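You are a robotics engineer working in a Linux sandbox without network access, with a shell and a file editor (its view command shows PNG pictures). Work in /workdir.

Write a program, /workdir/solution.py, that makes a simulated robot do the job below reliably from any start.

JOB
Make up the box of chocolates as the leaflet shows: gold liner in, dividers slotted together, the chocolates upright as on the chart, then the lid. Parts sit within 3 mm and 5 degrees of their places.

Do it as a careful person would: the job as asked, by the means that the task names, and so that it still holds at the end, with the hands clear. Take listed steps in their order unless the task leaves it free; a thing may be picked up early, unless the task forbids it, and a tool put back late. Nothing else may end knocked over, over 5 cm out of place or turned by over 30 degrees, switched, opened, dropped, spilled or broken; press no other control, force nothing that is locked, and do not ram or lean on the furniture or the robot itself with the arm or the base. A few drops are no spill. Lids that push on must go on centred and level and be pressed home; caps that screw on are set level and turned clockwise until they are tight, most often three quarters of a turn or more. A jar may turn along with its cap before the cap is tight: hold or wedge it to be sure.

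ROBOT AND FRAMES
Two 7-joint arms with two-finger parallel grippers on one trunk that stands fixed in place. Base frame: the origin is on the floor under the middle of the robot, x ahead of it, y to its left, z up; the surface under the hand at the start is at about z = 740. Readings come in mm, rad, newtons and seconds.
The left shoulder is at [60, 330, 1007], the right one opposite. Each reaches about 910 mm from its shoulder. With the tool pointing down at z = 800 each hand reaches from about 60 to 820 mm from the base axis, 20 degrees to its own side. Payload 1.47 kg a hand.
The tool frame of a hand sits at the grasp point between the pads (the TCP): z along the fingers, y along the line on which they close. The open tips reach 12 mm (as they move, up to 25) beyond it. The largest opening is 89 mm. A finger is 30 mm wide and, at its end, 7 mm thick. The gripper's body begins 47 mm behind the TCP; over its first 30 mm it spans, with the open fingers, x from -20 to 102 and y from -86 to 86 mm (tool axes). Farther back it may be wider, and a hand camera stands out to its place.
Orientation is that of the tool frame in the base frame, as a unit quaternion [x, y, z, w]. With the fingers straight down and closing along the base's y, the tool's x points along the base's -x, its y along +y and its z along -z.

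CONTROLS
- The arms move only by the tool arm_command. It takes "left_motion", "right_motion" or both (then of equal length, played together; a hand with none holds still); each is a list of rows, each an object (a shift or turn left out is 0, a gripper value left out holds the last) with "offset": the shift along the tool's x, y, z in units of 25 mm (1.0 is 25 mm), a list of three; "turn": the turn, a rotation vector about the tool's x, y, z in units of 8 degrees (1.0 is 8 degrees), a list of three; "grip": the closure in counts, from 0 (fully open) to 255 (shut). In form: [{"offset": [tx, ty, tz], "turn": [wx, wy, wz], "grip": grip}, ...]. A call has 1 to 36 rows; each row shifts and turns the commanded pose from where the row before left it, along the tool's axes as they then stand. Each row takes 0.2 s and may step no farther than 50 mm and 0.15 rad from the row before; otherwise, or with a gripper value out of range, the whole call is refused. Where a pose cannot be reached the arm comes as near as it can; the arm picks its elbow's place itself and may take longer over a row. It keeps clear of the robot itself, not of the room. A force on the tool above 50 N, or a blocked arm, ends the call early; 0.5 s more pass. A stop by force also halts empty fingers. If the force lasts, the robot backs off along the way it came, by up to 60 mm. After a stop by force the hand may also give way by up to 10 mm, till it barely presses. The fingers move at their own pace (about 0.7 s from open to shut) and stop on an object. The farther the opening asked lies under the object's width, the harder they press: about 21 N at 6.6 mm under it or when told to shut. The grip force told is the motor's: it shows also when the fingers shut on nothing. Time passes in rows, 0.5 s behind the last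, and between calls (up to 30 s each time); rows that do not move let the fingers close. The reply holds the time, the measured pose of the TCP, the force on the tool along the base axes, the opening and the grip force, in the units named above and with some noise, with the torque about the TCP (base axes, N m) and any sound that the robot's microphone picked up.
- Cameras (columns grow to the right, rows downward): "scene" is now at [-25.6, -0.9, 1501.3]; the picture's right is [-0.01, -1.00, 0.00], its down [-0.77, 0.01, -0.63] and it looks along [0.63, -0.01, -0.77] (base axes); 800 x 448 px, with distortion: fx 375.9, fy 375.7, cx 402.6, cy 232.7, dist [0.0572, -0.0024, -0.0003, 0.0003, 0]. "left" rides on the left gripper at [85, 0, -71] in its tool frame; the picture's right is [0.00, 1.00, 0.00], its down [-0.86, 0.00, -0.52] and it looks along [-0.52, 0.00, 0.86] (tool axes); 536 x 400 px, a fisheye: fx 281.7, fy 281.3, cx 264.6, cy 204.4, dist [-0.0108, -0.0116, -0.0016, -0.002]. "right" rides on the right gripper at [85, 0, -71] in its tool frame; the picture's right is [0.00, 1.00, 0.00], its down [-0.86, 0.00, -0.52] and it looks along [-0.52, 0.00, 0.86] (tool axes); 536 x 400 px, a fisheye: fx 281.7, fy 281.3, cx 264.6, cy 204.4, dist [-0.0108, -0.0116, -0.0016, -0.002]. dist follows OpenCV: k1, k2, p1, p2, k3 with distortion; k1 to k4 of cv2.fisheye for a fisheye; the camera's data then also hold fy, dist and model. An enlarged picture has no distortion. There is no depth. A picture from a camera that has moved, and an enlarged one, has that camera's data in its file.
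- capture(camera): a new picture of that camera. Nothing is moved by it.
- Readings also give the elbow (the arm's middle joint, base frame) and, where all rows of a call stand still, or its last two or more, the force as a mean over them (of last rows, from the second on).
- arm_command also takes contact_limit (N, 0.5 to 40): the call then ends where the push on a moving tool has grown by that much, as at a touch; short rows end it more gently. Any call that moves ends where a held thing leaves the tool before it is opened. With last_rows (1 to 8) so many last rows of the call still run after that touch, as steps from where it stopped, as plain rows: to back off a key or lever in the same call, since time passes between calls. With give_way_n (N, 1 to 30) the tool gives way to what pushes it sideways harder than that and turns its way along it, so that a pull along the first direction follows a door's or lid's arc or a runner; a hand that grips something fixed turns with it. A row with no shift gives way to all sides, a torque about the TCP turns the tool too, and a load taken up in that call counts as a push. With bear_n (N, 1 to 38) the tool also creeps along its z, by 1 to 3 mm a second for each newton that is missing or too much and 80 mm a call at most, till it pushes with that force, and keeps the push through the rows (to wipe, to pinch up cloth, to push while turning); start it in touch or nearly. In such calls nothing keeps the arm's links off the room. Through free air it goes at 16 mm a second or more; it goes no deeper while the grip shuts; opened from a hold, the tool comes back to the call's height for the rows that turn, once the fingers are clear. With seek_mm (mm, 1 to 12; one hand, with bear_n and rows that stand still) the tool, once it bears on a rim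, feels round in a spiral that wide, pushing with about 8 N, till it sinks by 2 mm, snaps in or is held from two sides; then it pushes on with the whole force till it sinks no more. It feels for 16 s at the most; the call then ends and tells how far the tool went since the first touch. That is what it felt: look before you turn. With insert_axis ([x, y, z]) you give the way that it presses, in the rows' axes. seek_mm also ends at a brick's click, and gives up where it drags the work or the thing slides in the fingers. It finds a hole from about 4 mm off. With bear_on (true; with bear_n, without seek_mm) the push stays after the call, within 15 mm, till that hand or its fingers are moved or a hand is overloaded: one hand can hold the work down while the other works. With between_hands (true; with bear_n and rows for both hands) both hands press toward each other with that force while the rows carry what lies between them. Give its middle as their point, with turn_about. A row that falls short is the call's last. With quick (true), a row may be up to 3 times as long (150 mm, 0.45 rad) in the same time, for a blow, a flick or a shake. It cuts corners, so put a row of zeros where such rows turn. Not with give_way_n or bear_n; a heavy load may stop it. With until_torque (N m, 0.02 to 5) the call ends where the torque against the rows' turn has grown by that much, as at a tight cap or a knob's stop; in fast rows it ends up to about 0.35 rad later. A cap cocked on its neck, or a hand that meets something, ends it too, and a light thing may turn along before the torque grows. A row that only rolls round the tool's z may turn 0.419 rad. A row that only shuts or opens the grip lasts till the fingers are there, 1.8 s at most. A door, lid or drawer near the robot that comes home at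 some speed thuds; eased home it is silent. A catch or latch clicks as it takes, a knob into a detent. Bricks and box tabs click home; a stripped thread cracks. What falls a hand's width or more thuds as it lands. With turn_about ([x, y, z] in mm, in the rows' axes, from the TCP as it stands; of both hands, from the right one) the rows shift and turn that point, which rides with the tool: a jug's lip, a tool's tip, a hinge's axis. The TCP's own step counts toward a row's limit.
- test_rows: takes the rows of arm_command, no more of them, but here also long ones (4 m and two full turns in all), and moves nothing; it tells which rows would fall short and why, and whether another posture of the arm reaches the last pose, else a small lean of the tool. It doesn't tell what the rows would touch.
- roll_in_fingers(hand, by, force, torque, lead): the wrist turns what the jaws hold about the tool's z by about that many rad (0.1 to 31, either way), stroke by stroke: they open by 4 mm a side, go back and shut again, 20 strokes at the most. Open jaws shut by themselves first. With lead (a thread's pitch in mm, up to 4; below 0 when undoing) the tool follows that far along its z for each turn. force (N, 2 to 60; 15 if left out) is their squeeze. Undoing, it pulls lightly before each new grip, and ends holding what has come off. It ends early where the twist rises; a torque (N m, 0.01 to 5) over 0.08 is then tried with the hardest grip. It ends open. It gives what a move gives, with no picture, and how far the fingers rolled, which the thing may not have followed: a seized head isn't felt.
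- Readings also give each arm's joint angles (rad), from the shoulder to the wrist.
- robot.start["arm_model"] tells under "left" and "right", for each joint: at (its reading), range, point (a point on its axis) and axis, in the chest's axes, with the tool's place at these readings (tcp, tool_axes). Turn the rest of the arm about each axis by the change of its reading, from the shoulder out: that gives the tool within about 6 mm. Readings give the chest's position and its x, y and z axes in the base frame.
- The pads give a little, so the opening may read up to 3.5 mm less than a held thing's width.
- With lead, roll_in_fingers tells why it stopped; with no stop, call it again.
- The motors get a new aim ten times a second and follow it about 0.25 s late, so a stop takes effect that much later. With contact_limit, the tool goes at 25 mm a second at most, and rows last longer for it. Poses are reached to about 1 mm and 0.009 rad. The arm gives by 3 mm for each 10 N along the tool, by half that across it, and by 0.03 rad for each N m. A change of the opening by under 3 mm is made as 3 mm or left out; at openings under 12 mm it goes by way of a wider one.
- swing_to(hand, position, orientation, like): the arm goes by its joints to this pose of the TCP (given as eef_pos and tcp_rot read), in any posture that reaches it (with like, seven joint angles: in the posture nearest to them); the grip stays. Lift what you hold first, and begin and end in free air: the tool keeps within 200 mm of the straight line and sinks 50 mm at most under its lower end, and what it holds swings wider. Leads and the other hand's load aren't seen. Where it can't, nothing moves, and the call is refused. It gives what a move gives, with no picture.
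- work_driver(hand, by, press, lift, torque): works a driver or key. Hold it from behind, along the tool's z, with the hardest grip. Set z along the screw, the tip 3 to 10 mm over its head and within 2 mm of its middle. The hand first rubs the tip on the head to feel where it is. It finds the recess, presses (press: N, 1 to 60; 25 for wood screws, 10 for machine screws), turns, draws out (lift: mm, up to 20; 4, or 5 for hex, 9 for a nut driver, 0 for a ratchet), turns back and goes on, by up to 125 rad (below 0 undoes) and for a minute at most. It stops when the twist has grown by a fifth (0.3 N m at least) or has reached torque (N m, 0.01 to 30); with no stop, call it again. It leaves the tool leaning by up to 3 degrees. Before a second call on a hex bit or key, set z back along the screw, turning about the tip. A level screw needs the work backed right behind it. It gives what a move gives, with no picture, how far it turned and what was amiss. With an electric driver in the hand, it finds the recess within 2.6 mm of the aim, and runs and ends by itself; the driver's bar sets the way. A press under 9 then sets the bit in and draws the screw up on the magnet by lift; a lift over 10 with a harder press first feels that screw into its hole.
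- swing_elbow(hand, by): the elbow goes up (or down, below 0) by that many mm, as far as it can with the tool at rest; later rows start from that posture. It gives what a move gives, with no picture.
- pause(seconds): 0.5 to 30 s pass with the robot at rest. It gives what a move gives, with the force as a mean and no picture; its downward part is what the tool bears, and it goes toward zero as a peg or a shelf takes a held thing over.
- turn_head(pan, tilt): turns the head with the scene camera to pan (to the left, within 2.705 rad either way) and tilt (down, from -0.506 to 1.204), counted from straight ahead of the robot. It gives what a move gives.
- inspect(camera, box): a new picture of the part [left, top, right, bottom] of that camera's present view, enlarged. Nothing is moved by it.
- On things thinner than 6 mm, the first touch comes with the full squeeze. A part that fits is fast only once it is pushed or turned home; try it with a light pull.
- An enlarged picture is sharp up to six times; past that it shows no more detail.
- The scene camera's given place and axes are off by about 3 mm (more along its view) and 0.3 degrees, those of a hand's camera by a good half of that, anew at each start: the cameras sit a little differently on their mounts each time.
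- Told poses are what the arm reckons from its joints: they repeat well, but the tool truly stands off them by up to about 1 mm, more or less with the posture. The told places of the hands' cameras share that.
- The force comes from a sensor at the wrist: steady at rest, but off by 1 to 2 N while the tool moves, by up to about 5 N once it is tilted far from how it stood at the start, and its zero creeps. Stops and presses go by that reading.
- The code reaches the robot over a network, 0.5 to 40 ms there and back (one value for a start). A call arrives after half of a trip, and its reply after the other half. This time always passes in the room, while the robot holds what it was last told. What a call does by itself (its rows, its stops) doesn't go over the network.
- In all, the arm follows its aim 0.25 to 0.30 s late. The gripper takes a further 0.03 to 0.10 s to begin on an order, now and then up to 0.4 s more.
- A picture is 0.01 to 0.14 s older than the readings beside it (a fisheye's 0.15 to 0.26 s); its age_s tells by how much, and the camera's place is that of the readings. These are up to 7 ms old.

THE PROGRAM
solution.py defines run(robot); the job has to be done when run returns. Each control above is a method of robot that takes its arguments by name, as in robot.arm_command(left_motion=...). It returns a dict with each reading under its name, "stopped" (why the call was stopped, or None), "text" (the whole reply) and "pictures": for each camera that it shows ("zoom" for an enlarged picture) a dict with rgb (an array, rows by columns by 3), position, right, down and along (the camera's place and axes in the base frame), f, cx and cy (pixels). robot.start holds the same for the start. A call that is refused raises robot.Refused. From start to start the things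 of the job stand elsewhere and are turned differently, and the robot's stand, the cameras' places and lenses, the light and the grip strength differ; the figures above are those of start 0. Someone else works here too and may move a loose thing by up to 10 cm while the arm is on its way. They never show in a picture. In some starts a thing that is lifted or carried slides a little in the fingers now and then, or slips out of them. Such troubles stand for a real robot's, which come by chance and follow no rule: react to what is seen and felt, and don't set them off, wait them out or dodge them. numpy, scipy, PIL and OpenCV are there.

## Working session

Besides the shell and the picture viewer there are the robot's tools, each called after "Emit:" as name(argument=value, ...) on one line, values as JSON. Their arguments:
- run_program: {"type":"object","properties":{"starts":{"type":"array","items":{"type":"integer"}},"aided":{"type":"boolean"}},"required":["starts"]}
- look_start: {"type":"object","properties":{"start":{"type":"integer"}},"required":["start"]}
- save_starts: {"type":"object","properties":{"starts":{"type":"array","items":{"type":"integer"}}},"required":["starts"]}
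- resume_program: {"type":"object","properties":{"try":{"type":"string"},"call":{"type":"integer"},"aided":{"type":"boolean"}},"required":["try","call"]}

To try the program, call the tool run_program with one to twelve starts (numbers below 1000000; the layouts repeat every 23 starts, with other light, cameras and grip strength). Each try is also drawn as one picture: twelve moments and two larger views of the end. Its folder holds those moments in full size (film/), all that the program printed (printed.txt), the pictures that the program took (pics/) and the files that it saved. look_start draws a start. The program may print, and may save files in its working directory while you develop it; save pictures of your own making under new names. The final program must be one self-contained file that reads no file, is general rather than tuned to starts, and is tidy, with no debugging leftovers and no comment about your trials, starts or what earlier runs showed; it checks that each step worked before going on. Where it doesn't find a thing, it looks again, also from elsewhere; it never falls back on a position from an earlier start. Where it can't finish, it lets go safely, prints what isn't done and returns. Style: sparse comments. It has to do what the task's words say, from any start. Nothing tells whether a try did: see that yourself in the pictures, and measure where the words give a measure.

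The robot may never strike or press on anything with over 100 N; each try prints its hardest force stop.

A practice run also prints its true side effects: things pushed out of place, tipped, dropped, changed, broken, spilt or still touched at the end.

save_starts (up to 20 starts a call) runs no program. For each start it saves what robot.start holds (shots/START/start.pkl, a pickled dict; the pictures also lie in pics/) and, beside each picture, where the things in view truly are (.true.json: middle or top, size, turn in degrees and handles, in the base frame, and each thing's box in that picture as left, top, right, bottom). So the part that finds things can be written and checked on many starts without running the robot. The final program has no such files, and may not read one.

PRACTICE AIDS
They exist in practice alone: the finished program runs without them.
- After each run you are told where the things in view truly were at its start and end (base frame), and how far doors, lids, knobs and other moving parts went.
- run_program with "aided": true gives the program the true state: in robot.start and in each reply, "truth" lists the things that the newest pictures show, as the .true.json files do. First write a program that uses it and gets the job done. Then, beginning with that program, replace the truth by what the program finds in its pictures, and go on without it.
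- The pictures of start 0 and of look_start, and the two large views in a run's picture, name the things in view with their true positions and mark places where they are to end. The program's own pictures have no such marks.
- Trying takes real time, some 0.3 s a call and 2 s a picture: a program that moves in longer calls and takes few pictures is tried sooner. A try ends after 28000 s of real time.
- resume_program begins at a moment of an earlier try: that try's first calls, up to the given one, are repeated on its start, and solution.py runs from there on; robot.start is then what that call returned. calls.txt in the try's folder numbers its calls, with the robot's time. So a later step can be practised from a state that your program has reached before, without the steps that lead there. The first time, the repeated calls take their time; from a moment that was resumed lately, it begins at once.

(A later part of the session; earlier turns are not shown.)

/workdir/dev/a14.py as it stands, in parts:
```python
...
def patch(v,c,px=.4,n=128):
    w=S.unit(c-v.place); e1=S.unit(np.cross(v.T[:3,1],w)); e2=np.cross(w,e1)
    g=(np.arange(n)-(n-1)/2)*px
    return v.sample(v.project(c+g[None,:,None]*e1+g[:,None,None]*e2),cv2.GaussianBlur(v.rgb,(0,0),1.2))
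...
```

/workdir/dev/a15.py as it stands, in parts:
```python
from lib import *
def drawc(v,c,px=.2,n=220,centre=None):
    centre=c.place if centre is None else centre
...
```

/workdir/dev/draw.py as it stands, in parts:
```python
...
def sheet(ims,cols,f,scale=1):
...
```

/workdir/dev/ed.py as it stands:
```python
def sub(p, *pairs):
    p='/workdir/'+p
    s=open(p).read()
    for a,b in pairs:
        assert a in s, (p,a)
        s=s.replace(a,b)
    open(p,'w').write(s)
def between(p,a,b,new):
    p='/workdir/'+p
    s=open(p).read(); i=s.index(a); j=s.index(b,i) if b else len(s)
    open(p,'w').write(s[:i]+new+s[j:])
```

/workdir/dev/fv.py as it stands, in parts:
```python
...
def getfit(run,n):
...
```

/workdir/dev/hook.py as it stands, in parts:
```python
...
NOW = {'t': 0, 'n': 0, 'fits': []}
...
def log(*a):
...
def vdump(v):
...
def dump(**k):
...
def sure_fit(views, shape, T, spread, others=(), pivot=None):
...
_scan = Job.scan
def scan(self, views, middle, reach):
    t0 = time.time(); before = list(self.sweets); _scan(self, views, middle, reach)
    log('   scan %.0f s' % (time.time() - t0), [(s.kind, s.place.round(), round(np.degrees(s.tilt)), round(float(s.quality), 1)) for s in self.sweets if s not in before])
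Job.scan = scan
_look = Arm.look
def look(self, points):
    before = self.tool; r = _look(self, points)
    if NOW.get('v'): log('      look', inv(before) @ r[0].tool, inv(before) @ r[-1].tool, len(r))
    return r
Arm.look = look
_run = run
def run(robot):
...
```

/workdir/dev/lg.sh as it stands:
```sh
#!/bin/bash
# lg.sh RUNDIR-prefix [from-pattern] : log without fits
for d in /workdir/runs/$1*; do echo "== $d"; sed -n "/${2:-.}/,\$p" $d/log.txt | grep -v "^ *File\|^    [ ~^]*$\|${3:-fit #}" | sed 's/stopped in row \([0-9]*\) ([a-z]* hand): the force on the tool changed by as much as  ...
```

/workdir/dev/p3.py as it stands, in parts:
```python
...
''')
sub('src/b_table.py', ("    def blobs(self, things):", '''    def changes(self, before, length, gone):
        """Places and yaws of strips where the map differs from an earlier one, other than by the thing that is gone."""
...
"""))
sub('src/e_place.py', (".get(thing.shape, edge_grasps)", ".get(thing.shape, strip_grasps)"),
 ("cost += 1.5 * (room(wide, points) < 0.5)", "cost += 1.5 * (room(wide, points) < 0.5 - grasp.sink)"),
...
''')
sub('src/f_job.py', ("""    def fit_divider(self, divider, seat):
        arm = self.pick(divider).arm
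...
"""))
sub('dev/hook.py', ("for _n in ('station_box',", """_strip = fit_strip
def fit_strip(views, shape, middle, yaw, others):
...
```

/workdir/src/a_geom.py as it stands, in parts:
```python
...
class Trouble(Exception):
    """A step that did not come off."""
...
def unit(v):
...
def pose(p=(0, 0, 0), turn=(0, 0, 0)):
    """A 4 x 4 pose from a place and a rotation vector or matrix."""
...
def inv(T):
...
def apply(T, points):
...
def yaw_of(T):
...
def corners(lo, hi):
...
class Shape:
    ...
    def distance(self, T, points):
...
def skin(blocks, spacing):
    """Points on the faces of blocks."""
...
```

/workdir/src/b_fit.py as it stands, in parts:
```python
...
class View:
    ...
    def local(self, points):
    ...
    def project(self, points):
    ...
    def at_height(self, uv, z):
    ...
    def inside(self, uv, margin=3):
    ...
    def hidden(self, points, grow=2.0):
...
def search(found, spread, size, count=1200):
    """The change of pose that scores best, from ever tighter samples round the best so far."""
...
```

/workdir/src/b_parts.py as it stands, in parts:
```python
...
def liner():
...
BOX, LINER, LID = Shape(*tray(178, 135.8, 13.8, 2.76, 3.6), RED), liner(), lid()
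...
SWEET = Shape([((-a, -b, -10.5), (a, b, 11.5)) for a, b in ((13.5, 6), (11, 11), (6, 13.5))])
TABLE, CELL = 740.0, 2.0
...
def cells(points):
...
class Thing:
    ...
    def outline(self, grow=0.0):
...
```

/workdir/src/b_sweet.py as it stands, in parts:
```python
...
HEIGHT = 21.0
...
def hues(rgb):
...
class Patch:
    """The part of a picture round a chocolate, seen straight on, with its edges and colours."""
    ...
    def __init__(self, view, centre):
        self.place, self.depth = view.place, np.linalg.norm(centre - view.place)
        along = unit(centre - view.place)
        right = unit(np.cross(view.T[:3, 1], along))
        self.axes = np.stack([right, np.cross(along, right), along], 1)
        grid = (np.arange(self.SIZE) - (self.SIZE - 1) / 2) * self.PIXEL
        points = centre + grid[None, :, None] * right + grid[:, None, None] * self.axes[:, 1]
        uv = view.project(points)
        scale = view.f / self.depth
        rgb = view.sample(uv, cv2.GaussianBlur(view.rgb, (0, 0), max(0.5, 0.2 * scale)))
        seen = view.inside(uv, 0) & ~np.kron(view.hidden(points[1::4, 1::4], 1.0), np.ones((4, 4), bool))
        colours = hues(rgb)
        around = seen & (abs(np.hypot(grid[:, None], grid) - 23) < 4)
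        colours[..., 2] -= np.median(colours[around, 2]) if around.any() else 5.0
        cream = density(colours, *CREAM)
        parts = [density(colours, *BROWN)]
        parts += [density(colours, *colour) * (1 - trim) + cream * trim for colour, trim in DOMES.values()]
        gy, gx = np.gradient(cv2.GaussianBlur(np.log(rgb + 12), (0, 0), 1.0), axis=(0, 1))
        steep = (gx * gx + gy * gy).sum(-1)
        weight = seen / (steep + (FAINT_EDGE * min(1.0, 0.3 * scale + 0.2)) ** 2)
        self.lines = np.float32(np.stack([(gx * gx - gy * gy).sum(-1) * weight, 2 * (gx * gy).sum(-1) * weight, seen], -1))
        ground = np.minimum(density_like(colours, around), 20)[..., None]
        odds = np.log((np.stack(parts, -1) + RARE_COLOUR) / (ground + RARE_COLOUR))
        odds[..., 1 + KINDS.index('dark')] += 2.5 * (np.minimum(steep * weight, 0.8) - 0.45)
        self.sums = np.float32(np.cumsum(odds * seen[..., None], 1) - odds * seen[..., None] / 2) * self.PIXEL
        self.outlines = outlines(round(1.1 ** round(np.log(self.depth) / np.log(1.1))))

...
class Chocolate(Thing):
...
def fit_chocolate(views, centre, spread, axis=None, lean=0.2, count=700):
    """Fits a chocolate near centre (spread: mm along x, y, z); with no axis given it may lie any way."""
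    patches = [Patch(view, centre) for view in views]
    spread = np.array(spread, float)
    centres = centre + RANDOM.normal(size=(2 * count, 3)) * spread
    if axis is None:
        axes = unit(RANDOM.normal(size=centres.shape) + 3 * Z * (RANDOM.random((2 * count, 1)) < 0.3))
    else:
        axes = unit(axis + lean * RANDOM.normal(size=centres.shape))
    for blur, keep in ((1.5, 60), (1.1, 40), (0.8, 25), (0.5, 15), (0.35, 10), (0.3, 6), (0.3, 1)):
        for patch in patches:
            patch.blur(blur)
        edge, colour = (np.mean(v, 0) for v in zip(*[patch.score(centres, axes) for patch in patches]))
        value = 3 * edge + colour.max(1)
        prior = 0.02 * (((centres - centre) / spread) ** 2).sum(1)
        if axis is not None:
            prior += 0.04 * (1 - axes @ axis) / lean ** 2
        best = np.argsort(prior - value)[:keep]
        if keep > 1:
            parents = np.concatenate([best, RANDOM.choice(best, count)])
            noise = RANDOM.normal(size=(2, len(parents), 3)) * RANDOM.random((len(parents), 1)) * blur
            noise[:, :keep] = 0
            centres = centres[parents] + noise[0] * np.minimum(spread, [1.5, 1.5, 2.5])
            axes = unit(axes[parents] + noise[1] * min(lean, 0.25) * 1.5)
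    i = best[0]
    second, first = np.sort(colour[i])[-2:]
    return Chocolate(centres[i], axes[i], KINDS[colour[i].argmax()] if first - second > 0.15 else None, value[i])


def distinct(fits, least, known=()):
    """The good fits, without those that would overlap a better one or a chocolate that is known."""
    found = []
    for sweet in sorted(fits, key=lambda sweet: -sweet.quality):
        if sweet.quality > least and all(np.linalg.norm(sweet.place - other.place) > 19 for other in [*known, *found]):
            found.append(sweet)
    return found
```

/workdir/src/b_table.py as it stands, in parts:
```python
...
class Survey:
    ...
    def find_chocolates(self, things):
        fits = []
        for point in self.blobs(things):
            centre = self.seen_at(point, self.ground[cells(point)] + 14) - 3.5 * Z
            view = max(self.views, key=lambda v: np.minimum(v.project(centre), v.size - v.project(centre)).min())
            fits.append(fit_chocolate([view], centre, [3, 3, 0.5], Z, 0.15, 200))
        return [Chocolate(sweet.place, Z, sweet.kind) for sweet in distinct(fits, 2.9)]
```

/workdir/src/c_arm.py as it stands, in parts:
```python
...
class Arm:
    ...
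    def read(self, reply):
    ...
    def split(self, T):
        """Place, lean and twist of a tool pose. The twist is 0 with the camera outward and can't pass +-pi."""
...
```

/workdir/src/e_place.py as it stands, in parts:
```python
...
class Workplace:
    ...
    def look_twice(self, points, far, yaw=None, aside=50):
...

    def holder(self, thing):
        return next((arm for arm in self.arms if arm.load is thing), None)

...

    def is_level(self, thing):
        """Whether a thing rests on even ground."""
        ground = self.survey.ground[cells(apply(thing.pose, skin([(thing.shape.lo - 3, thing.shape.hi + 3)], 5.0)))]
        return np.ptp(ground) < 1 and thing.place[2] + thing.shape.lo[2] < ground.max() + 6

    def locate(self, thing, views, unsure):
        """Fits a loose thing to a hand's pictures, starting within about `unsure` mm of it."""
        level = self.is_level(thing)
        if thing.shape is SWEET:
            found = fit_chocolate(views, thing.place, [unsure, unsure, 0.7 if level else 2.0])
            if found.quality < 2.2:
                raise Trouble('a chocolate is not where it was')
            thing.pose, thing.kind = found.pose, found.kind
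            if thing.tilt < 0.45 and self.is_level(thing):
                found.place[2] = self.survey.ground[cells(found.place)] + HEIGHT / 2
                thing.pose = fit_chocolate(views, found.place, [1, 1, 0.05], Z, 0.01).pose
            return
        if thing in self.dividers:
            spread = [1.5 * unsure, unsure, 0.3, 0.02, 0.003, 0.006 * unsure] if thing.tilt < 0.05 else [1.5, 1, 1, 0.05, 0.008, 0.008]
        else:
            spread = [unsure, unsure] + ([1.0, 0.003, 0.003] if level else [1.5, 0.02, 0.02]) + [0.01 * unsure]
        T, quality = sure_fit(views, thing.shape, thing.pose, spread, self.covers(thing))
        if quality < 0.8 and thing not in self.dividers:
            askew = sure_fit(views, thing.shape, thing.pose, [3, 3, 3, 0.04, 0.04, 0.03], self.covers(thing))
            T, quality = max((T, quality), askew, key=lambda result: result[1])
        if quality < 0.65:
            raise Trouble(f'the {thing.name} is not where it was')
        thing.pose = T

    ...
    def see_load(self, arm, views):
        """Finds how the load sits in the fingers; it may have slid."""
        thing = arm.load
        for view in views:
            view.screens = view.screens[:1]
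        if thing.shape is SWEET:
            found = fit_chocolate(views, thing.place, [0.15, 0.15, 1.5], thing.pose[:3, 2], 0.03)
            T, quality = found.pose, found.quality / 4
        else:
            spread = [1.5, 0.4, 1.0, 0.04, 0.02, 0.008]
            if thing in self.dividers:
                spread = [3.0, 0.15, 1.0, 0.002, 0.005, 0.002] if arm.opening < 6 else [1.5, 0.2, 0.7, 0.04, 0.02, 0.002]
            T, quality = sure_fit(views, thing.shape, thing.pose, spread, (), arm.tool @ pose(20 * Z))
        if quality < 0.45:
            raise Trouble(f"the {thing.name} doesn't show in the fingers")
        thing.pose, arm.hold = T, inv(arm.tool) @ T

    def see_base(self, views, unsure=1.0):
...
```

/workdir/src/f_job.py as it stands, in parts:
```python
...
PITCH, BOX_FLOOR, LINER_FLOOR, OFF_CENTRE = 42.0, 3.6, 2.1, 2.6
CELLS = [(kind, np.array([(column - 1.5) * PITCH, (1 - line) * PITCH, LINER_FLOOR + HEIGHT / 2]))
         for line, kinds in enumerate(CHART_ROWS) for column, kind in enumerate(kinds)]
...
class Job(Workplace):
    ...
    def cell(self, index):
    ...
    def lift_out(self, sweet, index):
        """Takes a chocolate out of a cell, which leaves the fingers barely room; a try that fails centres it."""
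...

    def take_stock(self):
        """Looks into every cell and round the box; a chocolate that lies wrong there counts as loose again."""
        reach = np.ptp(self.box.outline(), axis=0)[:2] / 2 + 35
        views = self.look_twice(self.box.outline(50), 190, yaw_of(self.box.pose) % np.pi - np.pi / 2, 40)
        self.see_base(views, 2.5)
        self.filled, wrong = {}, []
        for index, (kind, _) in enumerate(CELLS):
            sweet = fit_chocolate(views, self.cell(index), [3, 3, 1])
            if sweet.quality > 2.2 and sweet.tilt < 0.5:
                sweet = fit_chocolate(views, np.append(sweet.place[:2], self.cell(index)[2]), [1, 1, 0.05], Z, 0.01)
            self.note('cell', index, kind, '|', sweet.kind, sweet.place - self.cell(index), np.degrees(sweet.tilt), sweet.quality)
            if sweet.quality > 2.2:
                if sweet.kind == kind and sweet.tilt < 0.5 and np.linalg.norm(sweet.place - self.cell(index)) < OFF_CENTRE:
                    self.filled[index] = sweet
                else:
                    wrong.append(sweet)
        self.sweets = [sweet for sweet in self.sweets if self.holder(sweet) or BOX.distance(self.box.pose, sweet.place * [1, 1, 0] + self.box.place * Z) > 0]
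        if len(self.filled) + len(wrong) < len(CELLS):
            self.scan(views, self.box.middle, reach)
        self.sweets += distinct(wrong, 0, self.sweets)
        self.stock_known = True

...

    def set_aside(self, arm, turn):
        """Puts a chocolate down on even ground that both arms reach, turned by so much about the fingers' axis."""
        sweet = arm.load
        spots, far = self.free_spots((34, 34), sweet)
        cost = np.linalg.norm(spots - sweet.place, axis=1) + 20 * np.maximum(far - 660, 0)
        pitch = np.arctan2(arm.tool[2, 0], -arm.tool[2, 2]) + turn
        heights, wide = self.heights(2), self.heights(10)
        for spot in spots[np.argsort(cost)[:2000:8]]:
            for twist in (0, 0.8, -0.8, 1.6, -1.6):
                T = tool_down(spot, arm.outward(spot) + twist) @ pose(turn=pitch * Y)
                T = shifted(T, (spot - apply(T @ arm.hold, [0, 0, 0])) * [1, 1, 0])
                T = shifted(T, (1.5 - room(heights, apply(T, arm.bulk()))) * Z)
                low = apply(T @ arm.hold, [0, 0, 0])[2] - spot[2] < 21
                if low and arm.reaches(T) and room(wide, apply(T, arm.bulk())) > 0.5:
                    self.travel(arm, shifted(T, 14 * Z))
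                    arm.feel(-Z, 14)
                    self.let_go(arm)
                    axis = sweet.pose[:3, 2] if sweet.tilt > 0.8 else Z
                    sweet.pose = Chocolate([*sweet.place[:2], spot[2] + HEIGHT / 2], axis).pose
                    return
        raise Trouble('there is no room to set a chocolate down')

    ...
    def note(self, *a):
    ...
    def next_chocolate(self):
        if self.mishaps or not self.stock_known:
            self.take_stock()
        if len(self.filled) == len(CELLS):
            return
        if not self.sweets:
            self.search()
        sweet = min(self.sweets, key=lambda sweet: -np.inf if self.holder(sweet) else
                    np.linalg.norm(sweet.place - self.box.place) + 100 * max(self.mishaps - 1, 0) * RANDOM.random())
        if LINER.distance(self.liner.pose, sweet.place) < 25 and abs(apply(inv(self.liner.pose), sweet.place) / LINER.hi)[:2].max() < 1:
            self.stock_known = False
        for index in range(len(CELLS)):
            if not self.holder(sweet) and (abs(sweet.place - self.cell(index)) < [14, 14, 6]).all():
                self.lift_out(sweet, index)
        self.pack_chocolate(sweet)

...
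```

```bash
cd /workdir && grep "take_stock" runs/035_start1{04,13,17}/log.txt | grep "fit #" | awk '{print $1,$4}' | awk -F'[:#]' '{print $1, $3}' | awk '{a[$1]=a[$1]" "$2} END{for(k in a) print k, a[k]}'; cd dev; python3 - <<'E'
from fv import *
import re
ims=[]
for run in ('035_start104','035_start117'):
    n=[int(re.search('#(\d+)',l).group(1)) for l in open(f'/workdir/runs/{run}/log.txt') if 'fit #' in l and 'take_stock' in l][0]
    d=getfit(run,n); print(len(d['views']),[ (v.rgb.shape, v.place) for v in d['views']])
    ims+=[cv2.resize(v.rgb.astype(np.uint8),None,fx=.8,fy=.8,interpolation=cv2.INTER_AREA) for v in d['views']]
sheet(ims,2,'/workdir/dev/m1.png')
E
```

```text
runs/035_start113/log.txt  85 175 178 190 193 205 233 236 238 242 245 256 259 261 266 270 273
runs/035_start104/log.txt  179 184 188 192 197 201 207 210 214 219 223 233 236 241 246 252 263 265 268 281 286 289 293 308 310 314 319 323 327
runs/035_start117/log.txt  94 97 112 116 120 124 151 154 157 177 181 184 187 190 196 208 211 214 217 220 223 234 295 300 304 308 322 326 330 334 338 341
4 [((536, 536, 3), array([ 438.24,  -37.48, 1008.6 ])), ((536, 536, 3), array([ 438.24,  -37.48, 1008.6 ])), ((536, 536, 3), array([ 438.93,   41.78, 1008.32])), ((536, 536, 3), array([ 438.93,   41.78, 1008.32]))]
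4 [((536, 536, 3), array([ 520.6 , -158.84, 1008.92])), ((536, 536, 3), array([ 520.6 , -158.84, 1008.92])), ((536, 536, 3), array([ 520.2 ,  -80.12, 1008.62])), ((536, 536, 3), array([ 520.2 ,  -80.12, 1008.62]))]<stdin>:5: SyntaxWarning: invalid escape sequence '\d'
```

View /workdir/dev/m1.png

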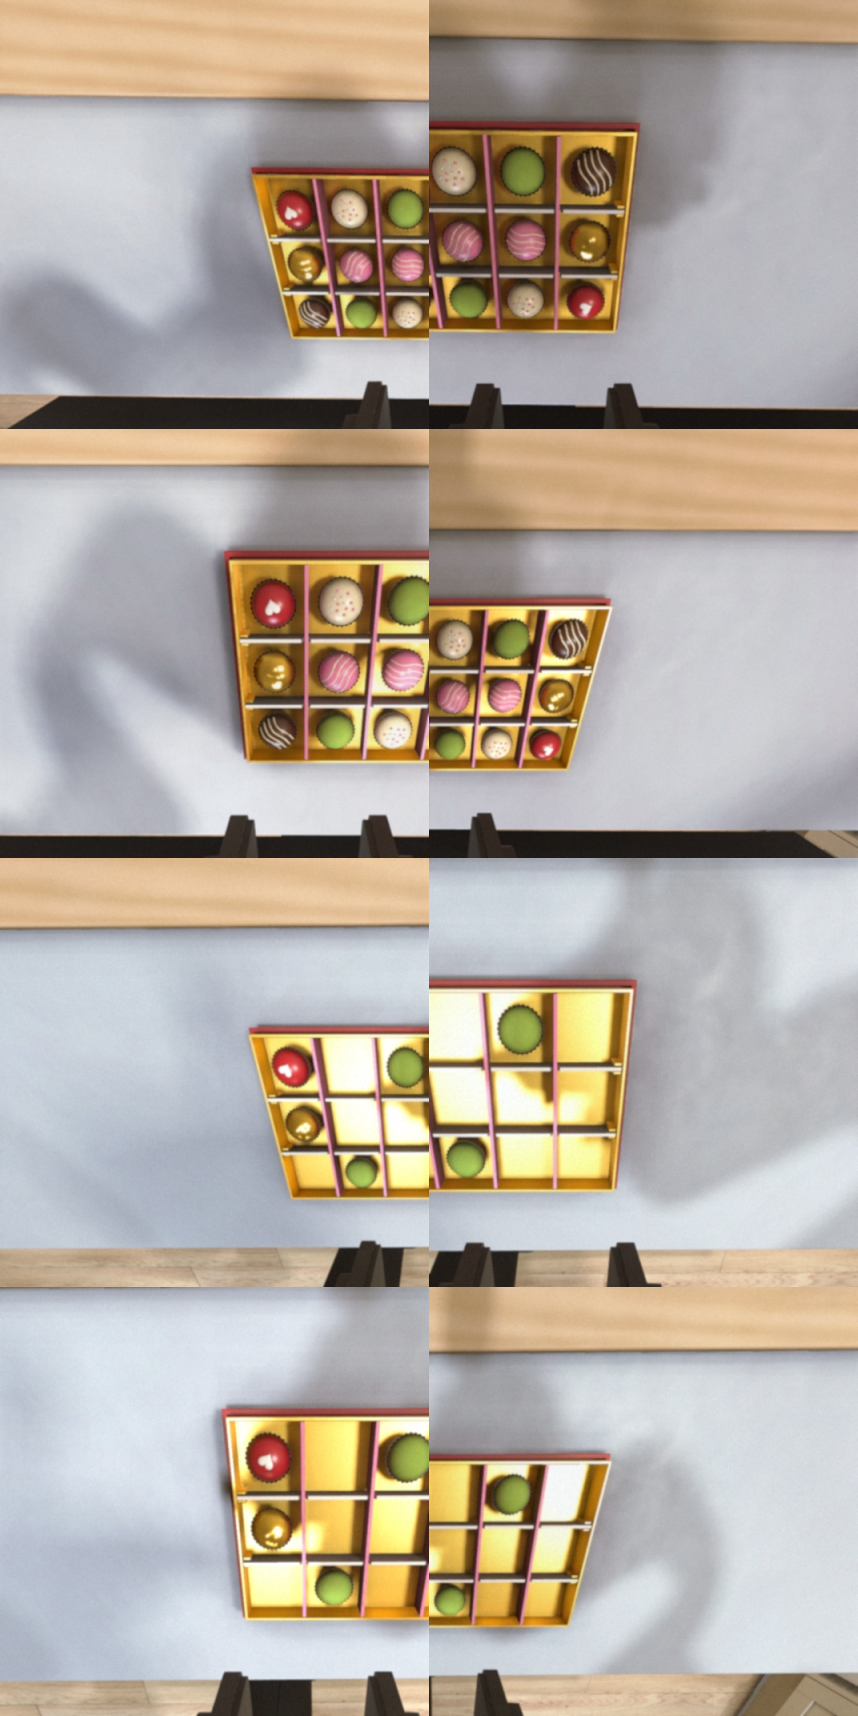

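```bash
cd /workdir && dev/lg.sh 035_start113 " 39[0-9] " "elbow\|cell" | sed -n 1,14p; dev/lg.sh 035_start117 " 47[0-9] " "elbow\|cell\|see_base" | sed -n 1,75p
```

```text
== /workdir/runs/035_start113
  394   release [ 0.09  0.09 11.48] [  1.01   2.13 -89.4 ]
  396    fit #74 pack_chocolate gold foil [454.52  65.87 755.84] [-0.1  0.6  0. ] tilt 0 q 3.47
  396   landed [-0.1  0.6  0. ] [-0.07 -0.06  0.  ] gold foil 3.47
  396 pack_chocolate chocolate [611.98 167.74 758.47]
  398    fit #75 locate raspberry [611.87 166.96 757.87] [-0.11 -0.78 -0.6 ] tilt 37 q 4.59
  403    fit #76 locate raspberry [612.49 166.79 757.84] [ 0.61 -0.18 -0.03] tilt 7 q 4.7
  403    fit #77 locate raspberry [612.33 166.69 758.55] [-0.16 -0.1   0.  ] tilt 0 q 4.59
  403    fit #78 locate raspberry [612.11 166.85 758.41] [-0.22  0.17 -0.14] tilt 2 q 4.52
  403    fit #79 locate raspberry [612.07 166.75 758.54] [-0.03 -0.1  -0.  ] tilt 0 q 4.47
  407    fit #80 locate raspberry [611.78 166.64 758.61] [-0.29 -0.11  0.07] tilt 4 q 4.17
  407    fit #81 locate raspberry [611.72 166.56 758.54] [-0.07 -0.08 -0.  ] tilt 0 q 4.14
  407    fit #82 locate raspberry [611.89 166.64 758.76] [0.17 0.07 0.22] tilt 2 q 4.28
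  407    fit #83 locate raspberry [611.82 166.65 758.54] [-0.07  0.01 -0.  ] tilt 0 q 4.26
== /workdir/runs/035_start117
  470    fit #90 see_load gold foil [450.81 -55.68 787.85] [-0.16  0.03 -0.16] tilt 2 q 2.69
  477   release [-0.24 -0.4  10.76] [  0.94   1.92 -89.46]
  479    fit #91 pack_chocolate gold foil [451.27 -55.56 755.38] [-0.3   0.54 -0.01] tilt 1 q 3.39
  479   landed [-0.3   0.54 -0.01] [-0.51  0.42  0.  ] gold foil 3.39
  479 pack_chocolate chocolate [780.84 -53.54 761.25]
  488    fit #92 locate raspberry [780.52 -50.69 754.87] [-0.33  2.85 -6.38] tilt 8 q 3.94
  488   TROUBLE no hand can take the chocolate
  500 look_round 8 box [ 451.15 -118.97  739.11] [ 0.09 -0.11 89.69] board [744.83 -70.42 739.94] [-0.   -0.    0.03]
  500 take_stock
  511    fit #94 take_stock None [ 408.18 -176.25  756.11] [-1.44  5.52  0.1 ] tilt 39 q 0.13
  511    scan 29 s []
  511 pack_chocolate chocolate [781.42 -53.61 760.57]
  544    fit #95 locate raspberry [781.   -50.11 754.27] [-0.42  3.5  -6.3 ] tilt 7 q 3.97
  544   TROUBLE no hand can take the chocolate
  555 look_round 8 box [ 451.8  -118.72  739.85] [ 0.15 -0.08 89.98] board [744.83 -70.42 739.94] [-0.   -0.    0.03]
  555 take_stock
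  566    fit #97 take_stock None [ 408.11 -176.97  755.73] [-1.57  5.06  0.08] tilt 39 q 0.15
  566    scan 27 s []
  566 pack_chocolate chocolate [ 795.84 -177.66  758.54]
  599    fit #98 locate gold foil [ 795.45 -175.64  757.61] [-0.39  2.02 -0.93] tilt 10 q 4.59
  604    fit #99 locate gold foil [ 794.36 -177.71  754.57] [-1.09 -2.07 -3.04] tilt 2 q 4.6
  604    fit #100 locate gold foil [ 795.24 -176.36  759.19] [0.87 1.35 4.62] tilt 10 q 4.47
  609    fit #101 locate gold foil [ 793.89 -176.27  756.33] [-1.34  0.09 -2.86] tilt 23 q 4.61
  609    fit #102 locate gold foil [ 795.16 -176.33  758.59] [ 1.26 -0.05  2.25] tilt 11 q 4.43
  617   picked right w 27.2 N 8.0 split [-0.21 -0.36  0.   -0.73] stretch 606 turn 0.0
  617 set_aside
  624 pack_chocolate chocolate [619.76 -17.71 758.42]
  626    fit #103 locate gold foil [619.6  -18.72 758.32] [-0.16 -1.01 -0.1 ] tilt 13 q 4.36
  626    fit #104 locate gold foil [619.1  -17.98 758.41] [-0.5   0.74 -0.01] tilt 0 q 4.24
  629    fit #105 locate gold foil [619.23 -18.16 757.64] [ 0.13 -0.17 -0.77] tilt 1 q 4.45
  629    fit #106 locate gold foil [619.61 -17.91 758.41] [ 0.38  0.24 -0.  ] tilt 0 q 4.41
  629    fit #107 locate gold foil [619.   -17.91 757.58] [-0.61  0.   -0.84] tilt 4 q 4.33
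  629    fit #108 locate gold foil [619.36 -18.04 758.41] [ 0.36 -0.13 -0.01] tilt 0 q 4.26
  638   picked right w 26.2 N 7.7 split [ 0.   -0.    0.    0.01] stretch 565 turn None
  641    fit #110 see_load gold foil [452.18 -55.94 788.38] [-0.06 -0.05 -0.73] tilt 0 q 1.66
  641   TROUBLE the chocolate doesn't show in the fingers
  651 look_round 8 box [ 451.7  -119.46  739.39] [ 0.15 -0.11 90.02] board [744.83 -70.42 739.94] [-0.   -0.    0.03]
  651 take_stock
  663    fit #112 take_stock gold foil [ 407.75 -176.4   755.78] [-1.69  5.75  0.24] tilt 38 q 0.33
  663    scan 31 s []
  663 pack_chocolate chocolate [438.19 -79.45 912.  ]
  663   picked right w 26.2 N 8.0 split [ 0.   -0.    0.    0.01] stretch 565 turn None
  694    fit #114 see_load gold foil [452.22 -56.33 789.15] [-0.07  0.01 -0.05] tilt 1 q 1.95
  698    stop right touch 4 [452.4 -56.  801.6] F [-0.3  0.2  1.7] w 26.2
  698   TROUBLE the chocolate met something in the box
  708 look_round 8 box [ 451.78 -118.97  739.6 ] [ 0.2  -0.01 89.91] board [744.83 -70.42 739.94] [-0.   -0.    0.03]
  708 take_stock
  719    fit #116 take_stock gold foil [ 407.62 -179.96  755.43] [-1.8   1.74 -0.12] tilt 44 q 0.29
  719    scan 25 s [('green tea', array([ 419., -100.,  776.]), 28, 3.6)]
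  719 pack_chocolate chocolate [438.57 -78.83 911.95]
  719   picked right w 26.2 N 7.5 split [ 0.   -0.    0.    0.01] stretch 565 turn None
  750    fit #118 see_load gold foil [451.43 -56.09 789.44] [-0.09 -0.01  0.19] tilt 3 q 2.06
  753    stop right touch 3 [451.7 -55.7 801.5] F [-0.1  0.4  1.2] w 26.2
  753   TROUBLE the chocolate met something in the box
  762 look_round 8 box [ 451.62 -119.07  739.05] [ 0.05 -0.11 90.04] board [744.83 -70.42 739.94] [-0.   -0.    0.03]
  762 take_stock
  774    fit #120 take_stock gold foil [ 407.16 -179.51  755.07] [-2.16  2.1  -0.39] tilt 43 q 0.3
  774    scan 35 s []
  774 pack_chocolate chocolate [437.43 -79.   911.74]
  774   picked right w 26.2 N 6.6 split [ 0.   -0.    0.    0.01] stretch 565 turn None
  806    fit #122 see_load gold foil [451.56 -56.78 786.19] [-0.03 -0.   -3.36] tilt 4 q 2.14
  809    stop right touch 2 [451.8 -56.4 804.1] F [0.  0.7 2. ] w 26.2
  809   TROUBLE the chocolate met something in the box
  819 look_round 8 box [ 451.85 -119.2   739.84] [ 0.04 -0.09 90.05] board [744.83 -70.42 739.94] [-0.   -0.    0.03]
  819 take_stock
  827    stop right stopped in row 8 (right hand): the held thing left the tool; the commanded pose is now the measured one [ 374.2 -325.6  965.7] F [0.1 0.4 0.6] w 23.0
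  827   TROUBLE the chocolate slipped in the fingers
  836 look_round 8 box [ 451.85 -119.2   739.84] [ 0.04 -0.09 90.05] board [744.83 -70.42 739.94] [-0.   -0.    0.03]
  836 take_stock
  847    fit #124 take_stock None [ 407.97 -177.18  755.8 ] [-1.76  4.58 -0.18] tilt 39 q 0.11
  847    scan 37 s []
  847 pack_chocolate chocolate [577.67 204.07 758.44]
  884    fit #125 locate white [578.7  205.44 755.75] [ 1.03  1.37 -2.69] tilt 8 q 4.15
  887    fit #126 locate white [578.07 205.4  756.25] [-0.62 -0.04  0.5 ] tilt 3 q 5.15
```

```bash
cd /workdir/dev && python3 - <<'E'
from ed import *
sub('src/b_sweet.py',
("""        seen = view.inside(uv, 0) & ~np.kron(view.hidden(points[1::4, 1::4], 1.0), np.ones((4, 4), bool))
        colours = hues(rgb)
        around = seen & (abs(np.hypot(grid[:, None], grid) - 23) < 4)
""","""        seen = view.inside(uv, 0) & ~np.kron(view.hidden(points[1::4, 1::4], 1.0), np.ones((4, 4), bool))
        colours, radius = hues(rgb), np.hypot(grid[:, None], grid)
        self.share = view.inside(uv, 0)[radius < 16].mean()
        around = seen & (abs(radius - 23) < 4)
"""),
("""    patches = [Patch(view, centre) for view in views]
""","""    patches = [Patch(view, centre) for view in views if view.inside(view.project(centre), -15 * view.f / view.local(centre)[2])]
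    if not patches:
        return Chocolate(centre)
    shown = max(sum(patch.share for patch in patches), 0.8)
"""),
("(np.mean(v, 0) for v in zip","(np.sum(v, 0) / shown for v in zip"))
print('ok')
E
cat > t1.py <<'E'
from fv import *
import re
for run,k in (('035_start104',0),('035_start117',0),('035_start113',0),('035_start113',5)):
    L=open(f'/workdir/runs/{run}/log.txt').read().split('\n')
    i=[i for i,l in enumerate(L) if 'fit #' in l and 'take_stock' in l][k]
    n=int(re.search(r'#(\d+)',L[i]).group(1))
    d=getfit(run,n); T=getfit(run,n-1)['result'][0]
    print(run,n)
    for j,(kind,c) in enumerate(S.CELLS):
        c=S.apply(T,c)
        a=S.fit_chocolate(d['views'],c,[3,3,.05],S.Z,.01); b=S.fit_chocolate(d['views'],c,[3,3,1])
        print(j,kind,'|',a.kind,(a.place-c)[:2],'%.2f'%a.quality,'|',b.kind,b.place-c,'%.0f %.2f'%(np.degrees(b.tilt),b.quality))
E
python3 t1.py
```

```text
ok
035_start104 179
0 raspberry | raspberry [-0.37  0.39] 4.40 | raspberry [-0.84  0.22 -1.32] 34 4.52
1 white | white [0.12 1.51] 4.92 | white [0.25 1.44 0.65] 6 5.02
2 green tea | green tea [-0.19  0.42] 4.65 | green tea [0.   0.3  0.74] 10 4.85
3 dark | dark [ 0.35 -0.84] 4.35 | dark [ 1.38 -1.66  0.31] 34 4.42
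4 gold foil | gold foil [0.19 0.  ] 3.40 | gold foil [ 0.24 -0.07 -0.34] 1 3.40
5 strawberry | strawberry [0.91 0.2 ] 3.76 | strawberry [ 0.69 -0.09 -0.38] 12 3.86
6 strawberry | strawberry [-0.2  -0.26] 3.92 | strawberry [-0.51 -0.27 -0.7 ] 9 3.98
7 gold foil | gold foil [0.42 0.49] 2.66 | gold foil [ 0.03  0.95 -0.97] 11 2.93
8 dark | dark [0.49 0.19] 4.62 | dark [0.43 0.12 0.74] 12 4.75
9 green tea | green tea [0.25 1.24] 4.95 | green tea [ 0.24  1.18 -0.03] 16 5.05
10 white | white [-0.25  0.37] 5.60 | white [-0.13  0.41  0.1 ] 4 5.59
11 raspberry | raspberry [-0.81 -0.81] 3.84 | raspberry [-0.98 -0.59 -0.6 ] 6 3.89
035_start117 94
0 raspberry | white [5.96 4.79] 0.06 | white [ 5.97  4.63 -0.49] 9 0.17
1 white | white [8.1  5.17] -0.54 | None [-1.29  5.58  0.81] 39 -0.47
2 green tea | green tea [0.61 0.36] 4.80 | green tea [0.43 0.33 0.17] 8 4.98
3 dark | white [ 7.6  -8.18] -0.45 | white [ 0.66 -8.16 -0.2 ] 37 -0.46
4 gold foil | white [-3.82  6.14] 0.09 | white [-6.66  6.12  0.06] 48 0.73
5 strawberry | white [-3.25  5.43] -1.25 | white [-3.83  5.74  0.75] 32 -0.91
6 strawberry | None [-3.6  -6.52] -2.00 | None [-6.9  -6.96 -0.72] 51 -1.18
7 gold foil | gold foil [0.33 0.22] 3.31 | gold foil [ 0.52  0.15 -0.42] 25 3.33
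8 dark | white [-7.38  1.56] -1.65 | white [-7.3   0.18 -0.94] 38 -0.98
9 green tea | green tea [0.18 0.35] 5.44 | green tea [0.12 0.23 0.02] 6 5.45
10 white | None [-6.41 -7.28] -2.28 | None [-7.46 -8.22 -0.55] 36 -1.56
11 raspberry | raspberry [ 0.52 -0.24] 4.56 | raspberry [ 0.44  0.03 -0.66] 6 4.62
035_start113 85
0 raspberry | None [-0.75  6.24] 0.11 | None [-1.28  6.18 -0.35] 39 0.59
1 white | gold foil [5.67 6.47] -0.36 | gold foil [ 4.42  7.28 -0.24] 17 -0.26
2 green tea | gold foil [-0.13 -4.67] -0.50 | gold foil [-0.35 -5.01  0.39] 38 -0.10
3 dark | gold foil [ 3.83 -5.08] 0.62 | gold foil [ 3.78 -5.73  0.79] 19 0.87
4 gold foil | None [-3.19  6.67] -1.61 | None [-6.35  6.54  0.2 ] 49 -0.87
5 strawberry | gold foil [8.24 6.54] -1.28 | gold foil [-6.32  7.18  0.4 ] 56 -1.01
6 strawberry | gold foil [-3.83 -6.8 ] -0.65 | gold foil [-5.46 -6.76  1.13] 52 0.04
7 gold foil | gold foil [0.78 1.46] 2.74 | gold foil [-0.25  2.03  0.78] 13 2.74
8 dark | gold foil [-7.3   6.46] -2.13 | gold foil [-7.16 -4.93  0.47] 67 -1.54
9 green tea | green tea [-0.08  0.92] 4.75 | green tea [-0.06  0.57  0.66] 14 4.83
10 white | gold foil [-5.8  -5.29] -1.38 | gold foil [-7.25 -6.41  0.39] 33 -0.74
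11 raspberry | gold foil [-5.76 -6.33] -0.85 | gold foil [-6.71 -6.4   0.14] 33 -0.45
035_start113 205
0 raspberry | raspberry [ 0.25 -0.1 ] 3.91 | raspberry [-0.41 -1.   -0.13] 18 3.99
1 white | white [-0.58  0.18] 4.84 | white [0.19 0.49 0.08] 11 4.97
2 green tea | green tea [-0.97  0.32] 4.82 | green tea [-0.81  0.68 -0.82] 29 4.89
3 dark | dark [1.31 0.77] 4.54 | dark [0.01 1.24 0.64] 34 4.70
4 gold foil | gold foil [-3.47  5.96] -0.61 | gold foil [-4.39  5.95  0.61] 35 -0.14
5 strawberry | strawberry [0.59 0.62] 3.53 | strawberry [ 0.21  0.56 -0.46] 14 3.67
6 strawberry | strawberry [ 0.55 -0.14] 3.54 | strawberry [ 0.32  0.06 -0.97] 1 3.62
7 gold foil | gold foil [1.48 0.32] 2.80 | gold foil [ 0.84  0.83 -1.34] 2 2.92
8 dark | None [-7.42  4.05] -1.41 | None [-7.59  4.02 -0.29] 26 -0.96
9 green tea | green tea [-0.01  1.31] 4.68 | green tea [-0.69  0.24 -1.41] 17 4.95
10 white | white [-0.93  0.75] 4.28 | white [-0.31  0.56  0.32] 15 4.44
11 raspberry | raspberry [-0.44 -0.39] 3.73 | raspberry [-0.49 -0.11 -1.24] 7 3.83
```

```bash
cd /workdir/dev && python3 - <<'E'
from ed import *
between('src/b_sweet.py','def distinct(','@@END@@','') if False else None
s=open('/workdir/src/b_sweet.py').read()
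s=s[:s.index('def distinct(')]+'''def distinct(fits, least, eye):
    """The good fits, without those that lie in line with a better one as seen from the eye."""
    found = []
    for sweet in sorted(fits, key=lambda sweet: -sweet.quality):
        sight = unit(sweet.place - eye)
        if sweet.quality > least and all(np.linalg.norm(np.cross(other.place - eye, sight)) > 19 for other in found):
            found.append(sweet)
    return found
'''
open('/workdir/src/b_sweet.py','w').write(s)
sub('src/b_table.py',("for sweet in distinct(fits, 2.9)]","for sweet in distinct(fits, 2.9, self.eye)]"))
between('src/e_place.py','    def scan(self','    def holder(','''    def scan(self, views, middle, reach):
        """The chocolates that a hand's pictures show within reach (x, y) of a point."""
        heights, eye, fits = self.heights(6, self.sweets), np.mean([view.place for view in views], 0), []
        for x in np.arange(-reach[0], reach[0] + 1, 15):
            for y in np.arange(-reach[1], reach[1] + 1, 15):
                point = middle + [x, y, 0]
                point[2] = min(heights[cells(point)], TABLE + 36) + HEIGHT / 2
                fits.append(fit_chocolate(views, point, [4, 4, 4], count=80))
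        return distinct([fit_chocolate(views, sweet.place, [2, 2, 3]) for sweet in distinct(fits, 1.2, eye)], 2.6, eye)

''')
between('src/e_place.py','    def is_level(','        if thing in self.dividers:\n            spread = [1.5 * unsure','''    def ground_under(self, thing):
        return self.survey.ground[cells(apply(thing.pose, skin([(thing.shape.lo - 3, thing.shape.hi + 3)], 5.0)))]

    def is_level(self, thing):
        """Whether a thing rests on even ground."""
        ground = self.ground_under(thing)
        return np.ptp(ground) < 1 and thing.place[2] + thing.shape.lo[2] < ground.max() + 6

    def locate(self, thing, views, unsure):
        """Fits a loose thing to a hand's pictures, starting within about `unsure` mm of it."""
        level = self.is_level(thing)
        if thing.shape is SWEET:
            found = fit_chocolate(views, thing.place, [unsure, unsure, 0.7 if level else 2.0])
            if found.quality < 2.0:
                raise Trouble('a chocolate is not where it was')
            thing.pose, thing.kind = found.pose, found.kind
            lowest = self.ground_under(thing).min() + HEIGHT / 2
            sunk = views[-1].at_height(views[-1].project(thing.place), lowest)
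            if thing.tilt < 0.8 and self.is_level(thing):
                thing.pose = fit_chocolate(views, sunk, [1, 1, 0.05], Z, 0.01).pose
            elif thing.place[2] < lowest:
                thing.pose = fit_chocolate(views, sunk, [1, 1, 0.05], thing.pose[:3, 2], 0.1).pose
            return
''')
sub('src/e_place.py',("""            T, quality = found.pose, found.quality / 4
        else:
            spread = [1.5, 0.4, 1.0, 0.04, 0.02, 0.008]
            if thing in self.dividers:
                spread = [3.0, 0.15, 1.0, 0.002, 0.005, 0.002] if arm.opening < 6 else [1.5, 0.2, 0.7, 0.04, 0.02, 0.002]
            T, quality = sure_fit(views, thing.shape, thing.pose, spread, (), arm.tool @ pose(20 * Z))
        if quality < 0.45:
            raise Trouble(f"the {thing.name} doesn't show in the fingers")
""","""            T = found.pose if found.quality > 1.5 else thing.pose
        else:
            spread = [1.5, 0.4, 1.0, 0.04, 0.02, 0.008]
            if thing in self.dividers:
                spread = [3.0, 0.15, 1.0, 0.002, 0.005, 0.002] if arm.opening < 6 else [1.5, 0.2, 0.7, 0.04, 0.02, 0.002]
            T, quality = sure_fit(views, thing.shape, thing.pose, spread, (), arm.tool @ pose(20 * Z))
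            if quality < 0.45:
                raise Trouble(f"the {thing.name} doesn't show in the fingers")
"""))
between('src/f_job.py','    def take_stock(','    def set_aside(','''    def cell_of(self, sweet, within):
        return next((i for i in range(len(CELLS)) if (abs(sweet.place - self.cell(i)) < [within, within, 6]).all()), None)

    def take_stock(self):
        """Looks into every cell and, if a chocolate is missing, on and round the box. What lies wrong counts as loose."""
        yaw = yaw_of(self.box.pose) % np.pi - np.pi / 2
        views = self.look_twice(self.box.outline(12), 150, yaw, 40)
        self.see_base(views, 2.5)
        eye, reach, fits = np.mean([view.place for view in views], 0), np.ptp(self.box.outline(), axis=0)[:2] / 2, []
        for index in range(len(CELLS)):
            fits += [fit_chocolate(views, self.cell(index), [3, 3, 0.05], Z, 0.01), fit_chocolate(views, self.cell(index), [3, 3, 1.5])]
            fits[-2].quality += 0.5
        found = distinct(fits, 2.0, eye)
        self.sweets = [sweet for sweet in self.sweets if self.holder(sweet) or (abs(sweet.place - self.box.place)[:2] > reach).any()]
        if len(found) + len(self.sweets) < len(CELLS) or self.mishaps > 2:
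            views = self.look_twice(self.box.outline(50), 190, yaw, 50)
            found = distinct(found + self.scan(views, self.box.middle, reach + 35), 2.0, eye)
        self.filled, self.stock_known = {}, True
        for sweet in found:
            index = self.cell_of(sweet, OFF_CENTRE + 1)
            self.note('stock', index, sweet.kind, sweet.place if index is None else sweet.place - self.cell(index), np.degrees(sweet.tilt), sweet.quality)
            if (index is not None and sweet.kind == CELLS[index][0] and sweet.tilt < 0.1
                    and np.linalg.norm(sweet.place - self.cell(index)) < OFF_CENTRE):
                self.filled[index] = sweet
            else:
                self.add(sweet)

    def add(self, sweet):
        self.sweets = [other for other in self.sweets if np.linalg.norm(other.place - sweet.place) > 19] + [sweet]

    def search(self):
        """Goes over the table with the hands' cameras, from where a thing was last lost, till a chocolate shows."""
        places = [np.array([x, y, TABLE + 10]) for x in (370, 550, 730, 880) for y in (-500, -250, 0, 250, 500)]
        reach = np.array([90, 125, 0])
        for place in [self.lost_at * [1, 1, 0] + TABLE * Z] + sorted(places, key=lambda p: np.linalg.norm(p - self.lost_at)):
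            with contextlib.suppress(Trouble):
                views = self.look_twice(corners(place - 1.2 * reach, place + 1.2 * reach), 190, 0.0, 40)
                self.sweets = [sweet for sweet in self.scan(views, place, reach) if not self.over_box(sweet)]
            if self.sweets:
                return
        raise Trouble("the next chocolate doesn't show")

    def over_box(self, sweet):
        return (abs(apply(inv(self.box.pose), sweet.place)) < BOX.hi)[:2].all()

''')
sub('src/f_job.py',
("if self.holder(sweet) or (abs(sweet.place - self.box.place)[:2] > reach).any()]","if self.holder(sweet) or not self.over_box(sweet)]"),
("""        if LINER.distance(self.liner.pose, sweet.place) < 25 and abs(apply(inv(self.liner.pose), sweet.place) / LINER.hi)[:2].max() < 1:
            self.stock_known = False
        for index in range(len(CELLS)):
            if not self.holder(sweet) and (abs(sweet.place - self.cell(index)) < [14, 14, 6]).all():
                self.lift_out(sweet, index)
""","""        if self.over_box(sweet) and not self.holder(sweet):
            self.stock_known = False
            if self.cell_of(sweet, 14) is not None:
                self.lift_out(sweet, self.cell_of(sweet, 14))
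"""))
sub('dev/hook.py',("""    t0 = time.time(); before = list(self.sweets); _scan(self, views, middle, reach)
    log('   scan %.0f s' % (time.time() - t0), [(s.kind, s.place.round(), round(np.degrees(s.tilt)), round(float(s.quality), 1)) for s in self.sweets if s not in before])
""","""    t0 = time.time(); r = _scan(self, views, middle, reach)
    n = dump(views=[vdump(v) for v in views], shape='SCAN', middle=middle, reach=reach, truth=NOW.get('truth'))
    log('   scan', n, '%.0f s' % (time.time() - t0), [(s.kind, s.place.round().tolist(), round(np.degrees(s.tilt)), round(float(s.quality), 1)) for s in r if self.cell_of(s, 3) is None])
    return r
"""))
print('ok')
E
cd ..; grep -n "stock_known\|def pack_chocolate" src/*.py; dev/lg.sh 035_start109 " 12[0-9] " "elbow\|fit #" | cut -c1-150 | head -50
```

```text
ok
src/f_job.py:16:    stock_known = True
src/f_job.py:232:    def pack_chocolate(self, sweet):
src/f_job.py:312:        self.filled, self.stock_known = {}, True
src/f_job.py:375:        if self.mishaps or not self.stock_known:
src/f_job.py:384:            self.stock_known = False
src/f_job.py:389:    def pack_chocolates(self):
== /workdir/runs/035_start109
  125    stop right stopped in row 3 (right hand): the held thing left the tool; the commanded pose is now the measured one [ 669.8 -230.6  809. ] F [
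  125   TROUBLE the long divider slipped in the fingers
  135 look_round 10 box [435.24 -79.24 739.64] [-0.05  0.11 90.34] board [695.35  30.61 739.9 ] [ 0.   -0.   -0.04]
  135 fit_divider long divider
  148   seek [ 665.67 -232.24  752.85] -90.0 0.6 -> [ 662.56 -228.65  761.2 ] [-89.81  88.45] 0.95
  181    stop right touch 13 [ 662.8 -179.2  787.6] F [ 0.1 -0.3  1. ] w 30.1
  182   TROUBLE the long divider is not in the fingers
  194 look_round 10 box [435.24 -79.24 739.64] [-0.05  0.11 90.34] board [695.35  30.61 739.9 ] [ 0.   -0.   -0.04]
  194 fit_divider long divider [ 670.68 -229.93  761.18]
  207   seek [ 665.67 -232.24  752.85] -90.0 0.6 -> [ 698.45 -229.52  761.55] [-89.88   7.66] 0.96
  230   seek [ 645.19 -228.29  759.84] 90.0 0.6 -> [ 661.75 -230.08  761.65] [90.21 90.01] 0.9
  260    stop right touch 13 [ 662.3 -179.7  787.6] F [0.5 0.1 0.8] w 30.1
  262   TROUBLE the long divider is not in the fingers
  272 look_round 10 box [435.24 -79.24 739.64] [-0.05  0.11 90.34] board [695.35  30.61 739.9 ] [ 0.   -0.   -0.04]
  272 fit_divider long divider [ 670.88 -230.08  761.27]
  285   seek [ 665.67 -232.24  752.85] -90.0 0.6 -> [ 662.2  -228.98  761.53] [-89.79  89.73] 0.9
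  319    stop right touch 13 [ 662.8 -280.7  787.6] F [ 0.4 -0.2  0.8] w 30.1
  320   TROUBLE the long divider is not in the fingers
  332 look_round 10 box [435.24 -79.24 739.64] [-0.05  0.11 90.34] board [695.35  30.61 739.9 ] [ 0.   -0.   -0.04]
  332 fit_divider long divider [ 670.96 -229.65  761.16]
  345   seek [ 665.67 -232.24  752.85] -90.0 0.6 -> [ 662.41 -228.42  761.89] [-89.66  87.93] 0.88
  380   TROUBLE the long divider is not in the fingers
  392 look_round 11 box [435.24 -79.24 739.64] [-0.05  0.11 90.34] board [695.35  30.61 739.9 ] [ 0.   -0.   -0.04]
  392 fit_divider long divider [ 671.34 -229.66  762.19]
  407   seek [ 641.24 -236.19  759.84] 90.0 0.68 -> [ 658.47 -229.03  767.04] [78.93 69.7 ] 0.94
  434    stop right touch 10 [ 666.2 -195.6  795.4] F [ 0.4 -0.3  0.9] w 30.1
  434   TROUBLE the fingers met something at the long divider
  446 look_round 10 box [435.24 -79.24 739.64] [-0.05  0.11 90.34] board [695.35  30.61 739.9 ] [ 0.   -0.   -0.04]
  446 fit_divider long divider [ 667.1  -231.25  763.3 ]
  460   seek [ 641.24 -236.19  759.84] 90.0 0.69 -> [ 659.   -228.58  766.38] [79.15 70.07] 0.97
  490   picked right w 1.9 N 24.5 split [ 0.23 -0.04  0.    1.32] stretch 501 turn 0.0
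  490 lay_flat
  490   TROUBLE there is no room to lay the divider down
Not done, as there is no room to lay the divider down: a long divider, a long divider, a short divider, a short divider, a short divider, the chocolat
  499    stop right touch 17 [362.7 163.3 799.1] F [ 0.3 -0.2  0.5] w 1.9
  506 end, real 453 s
```

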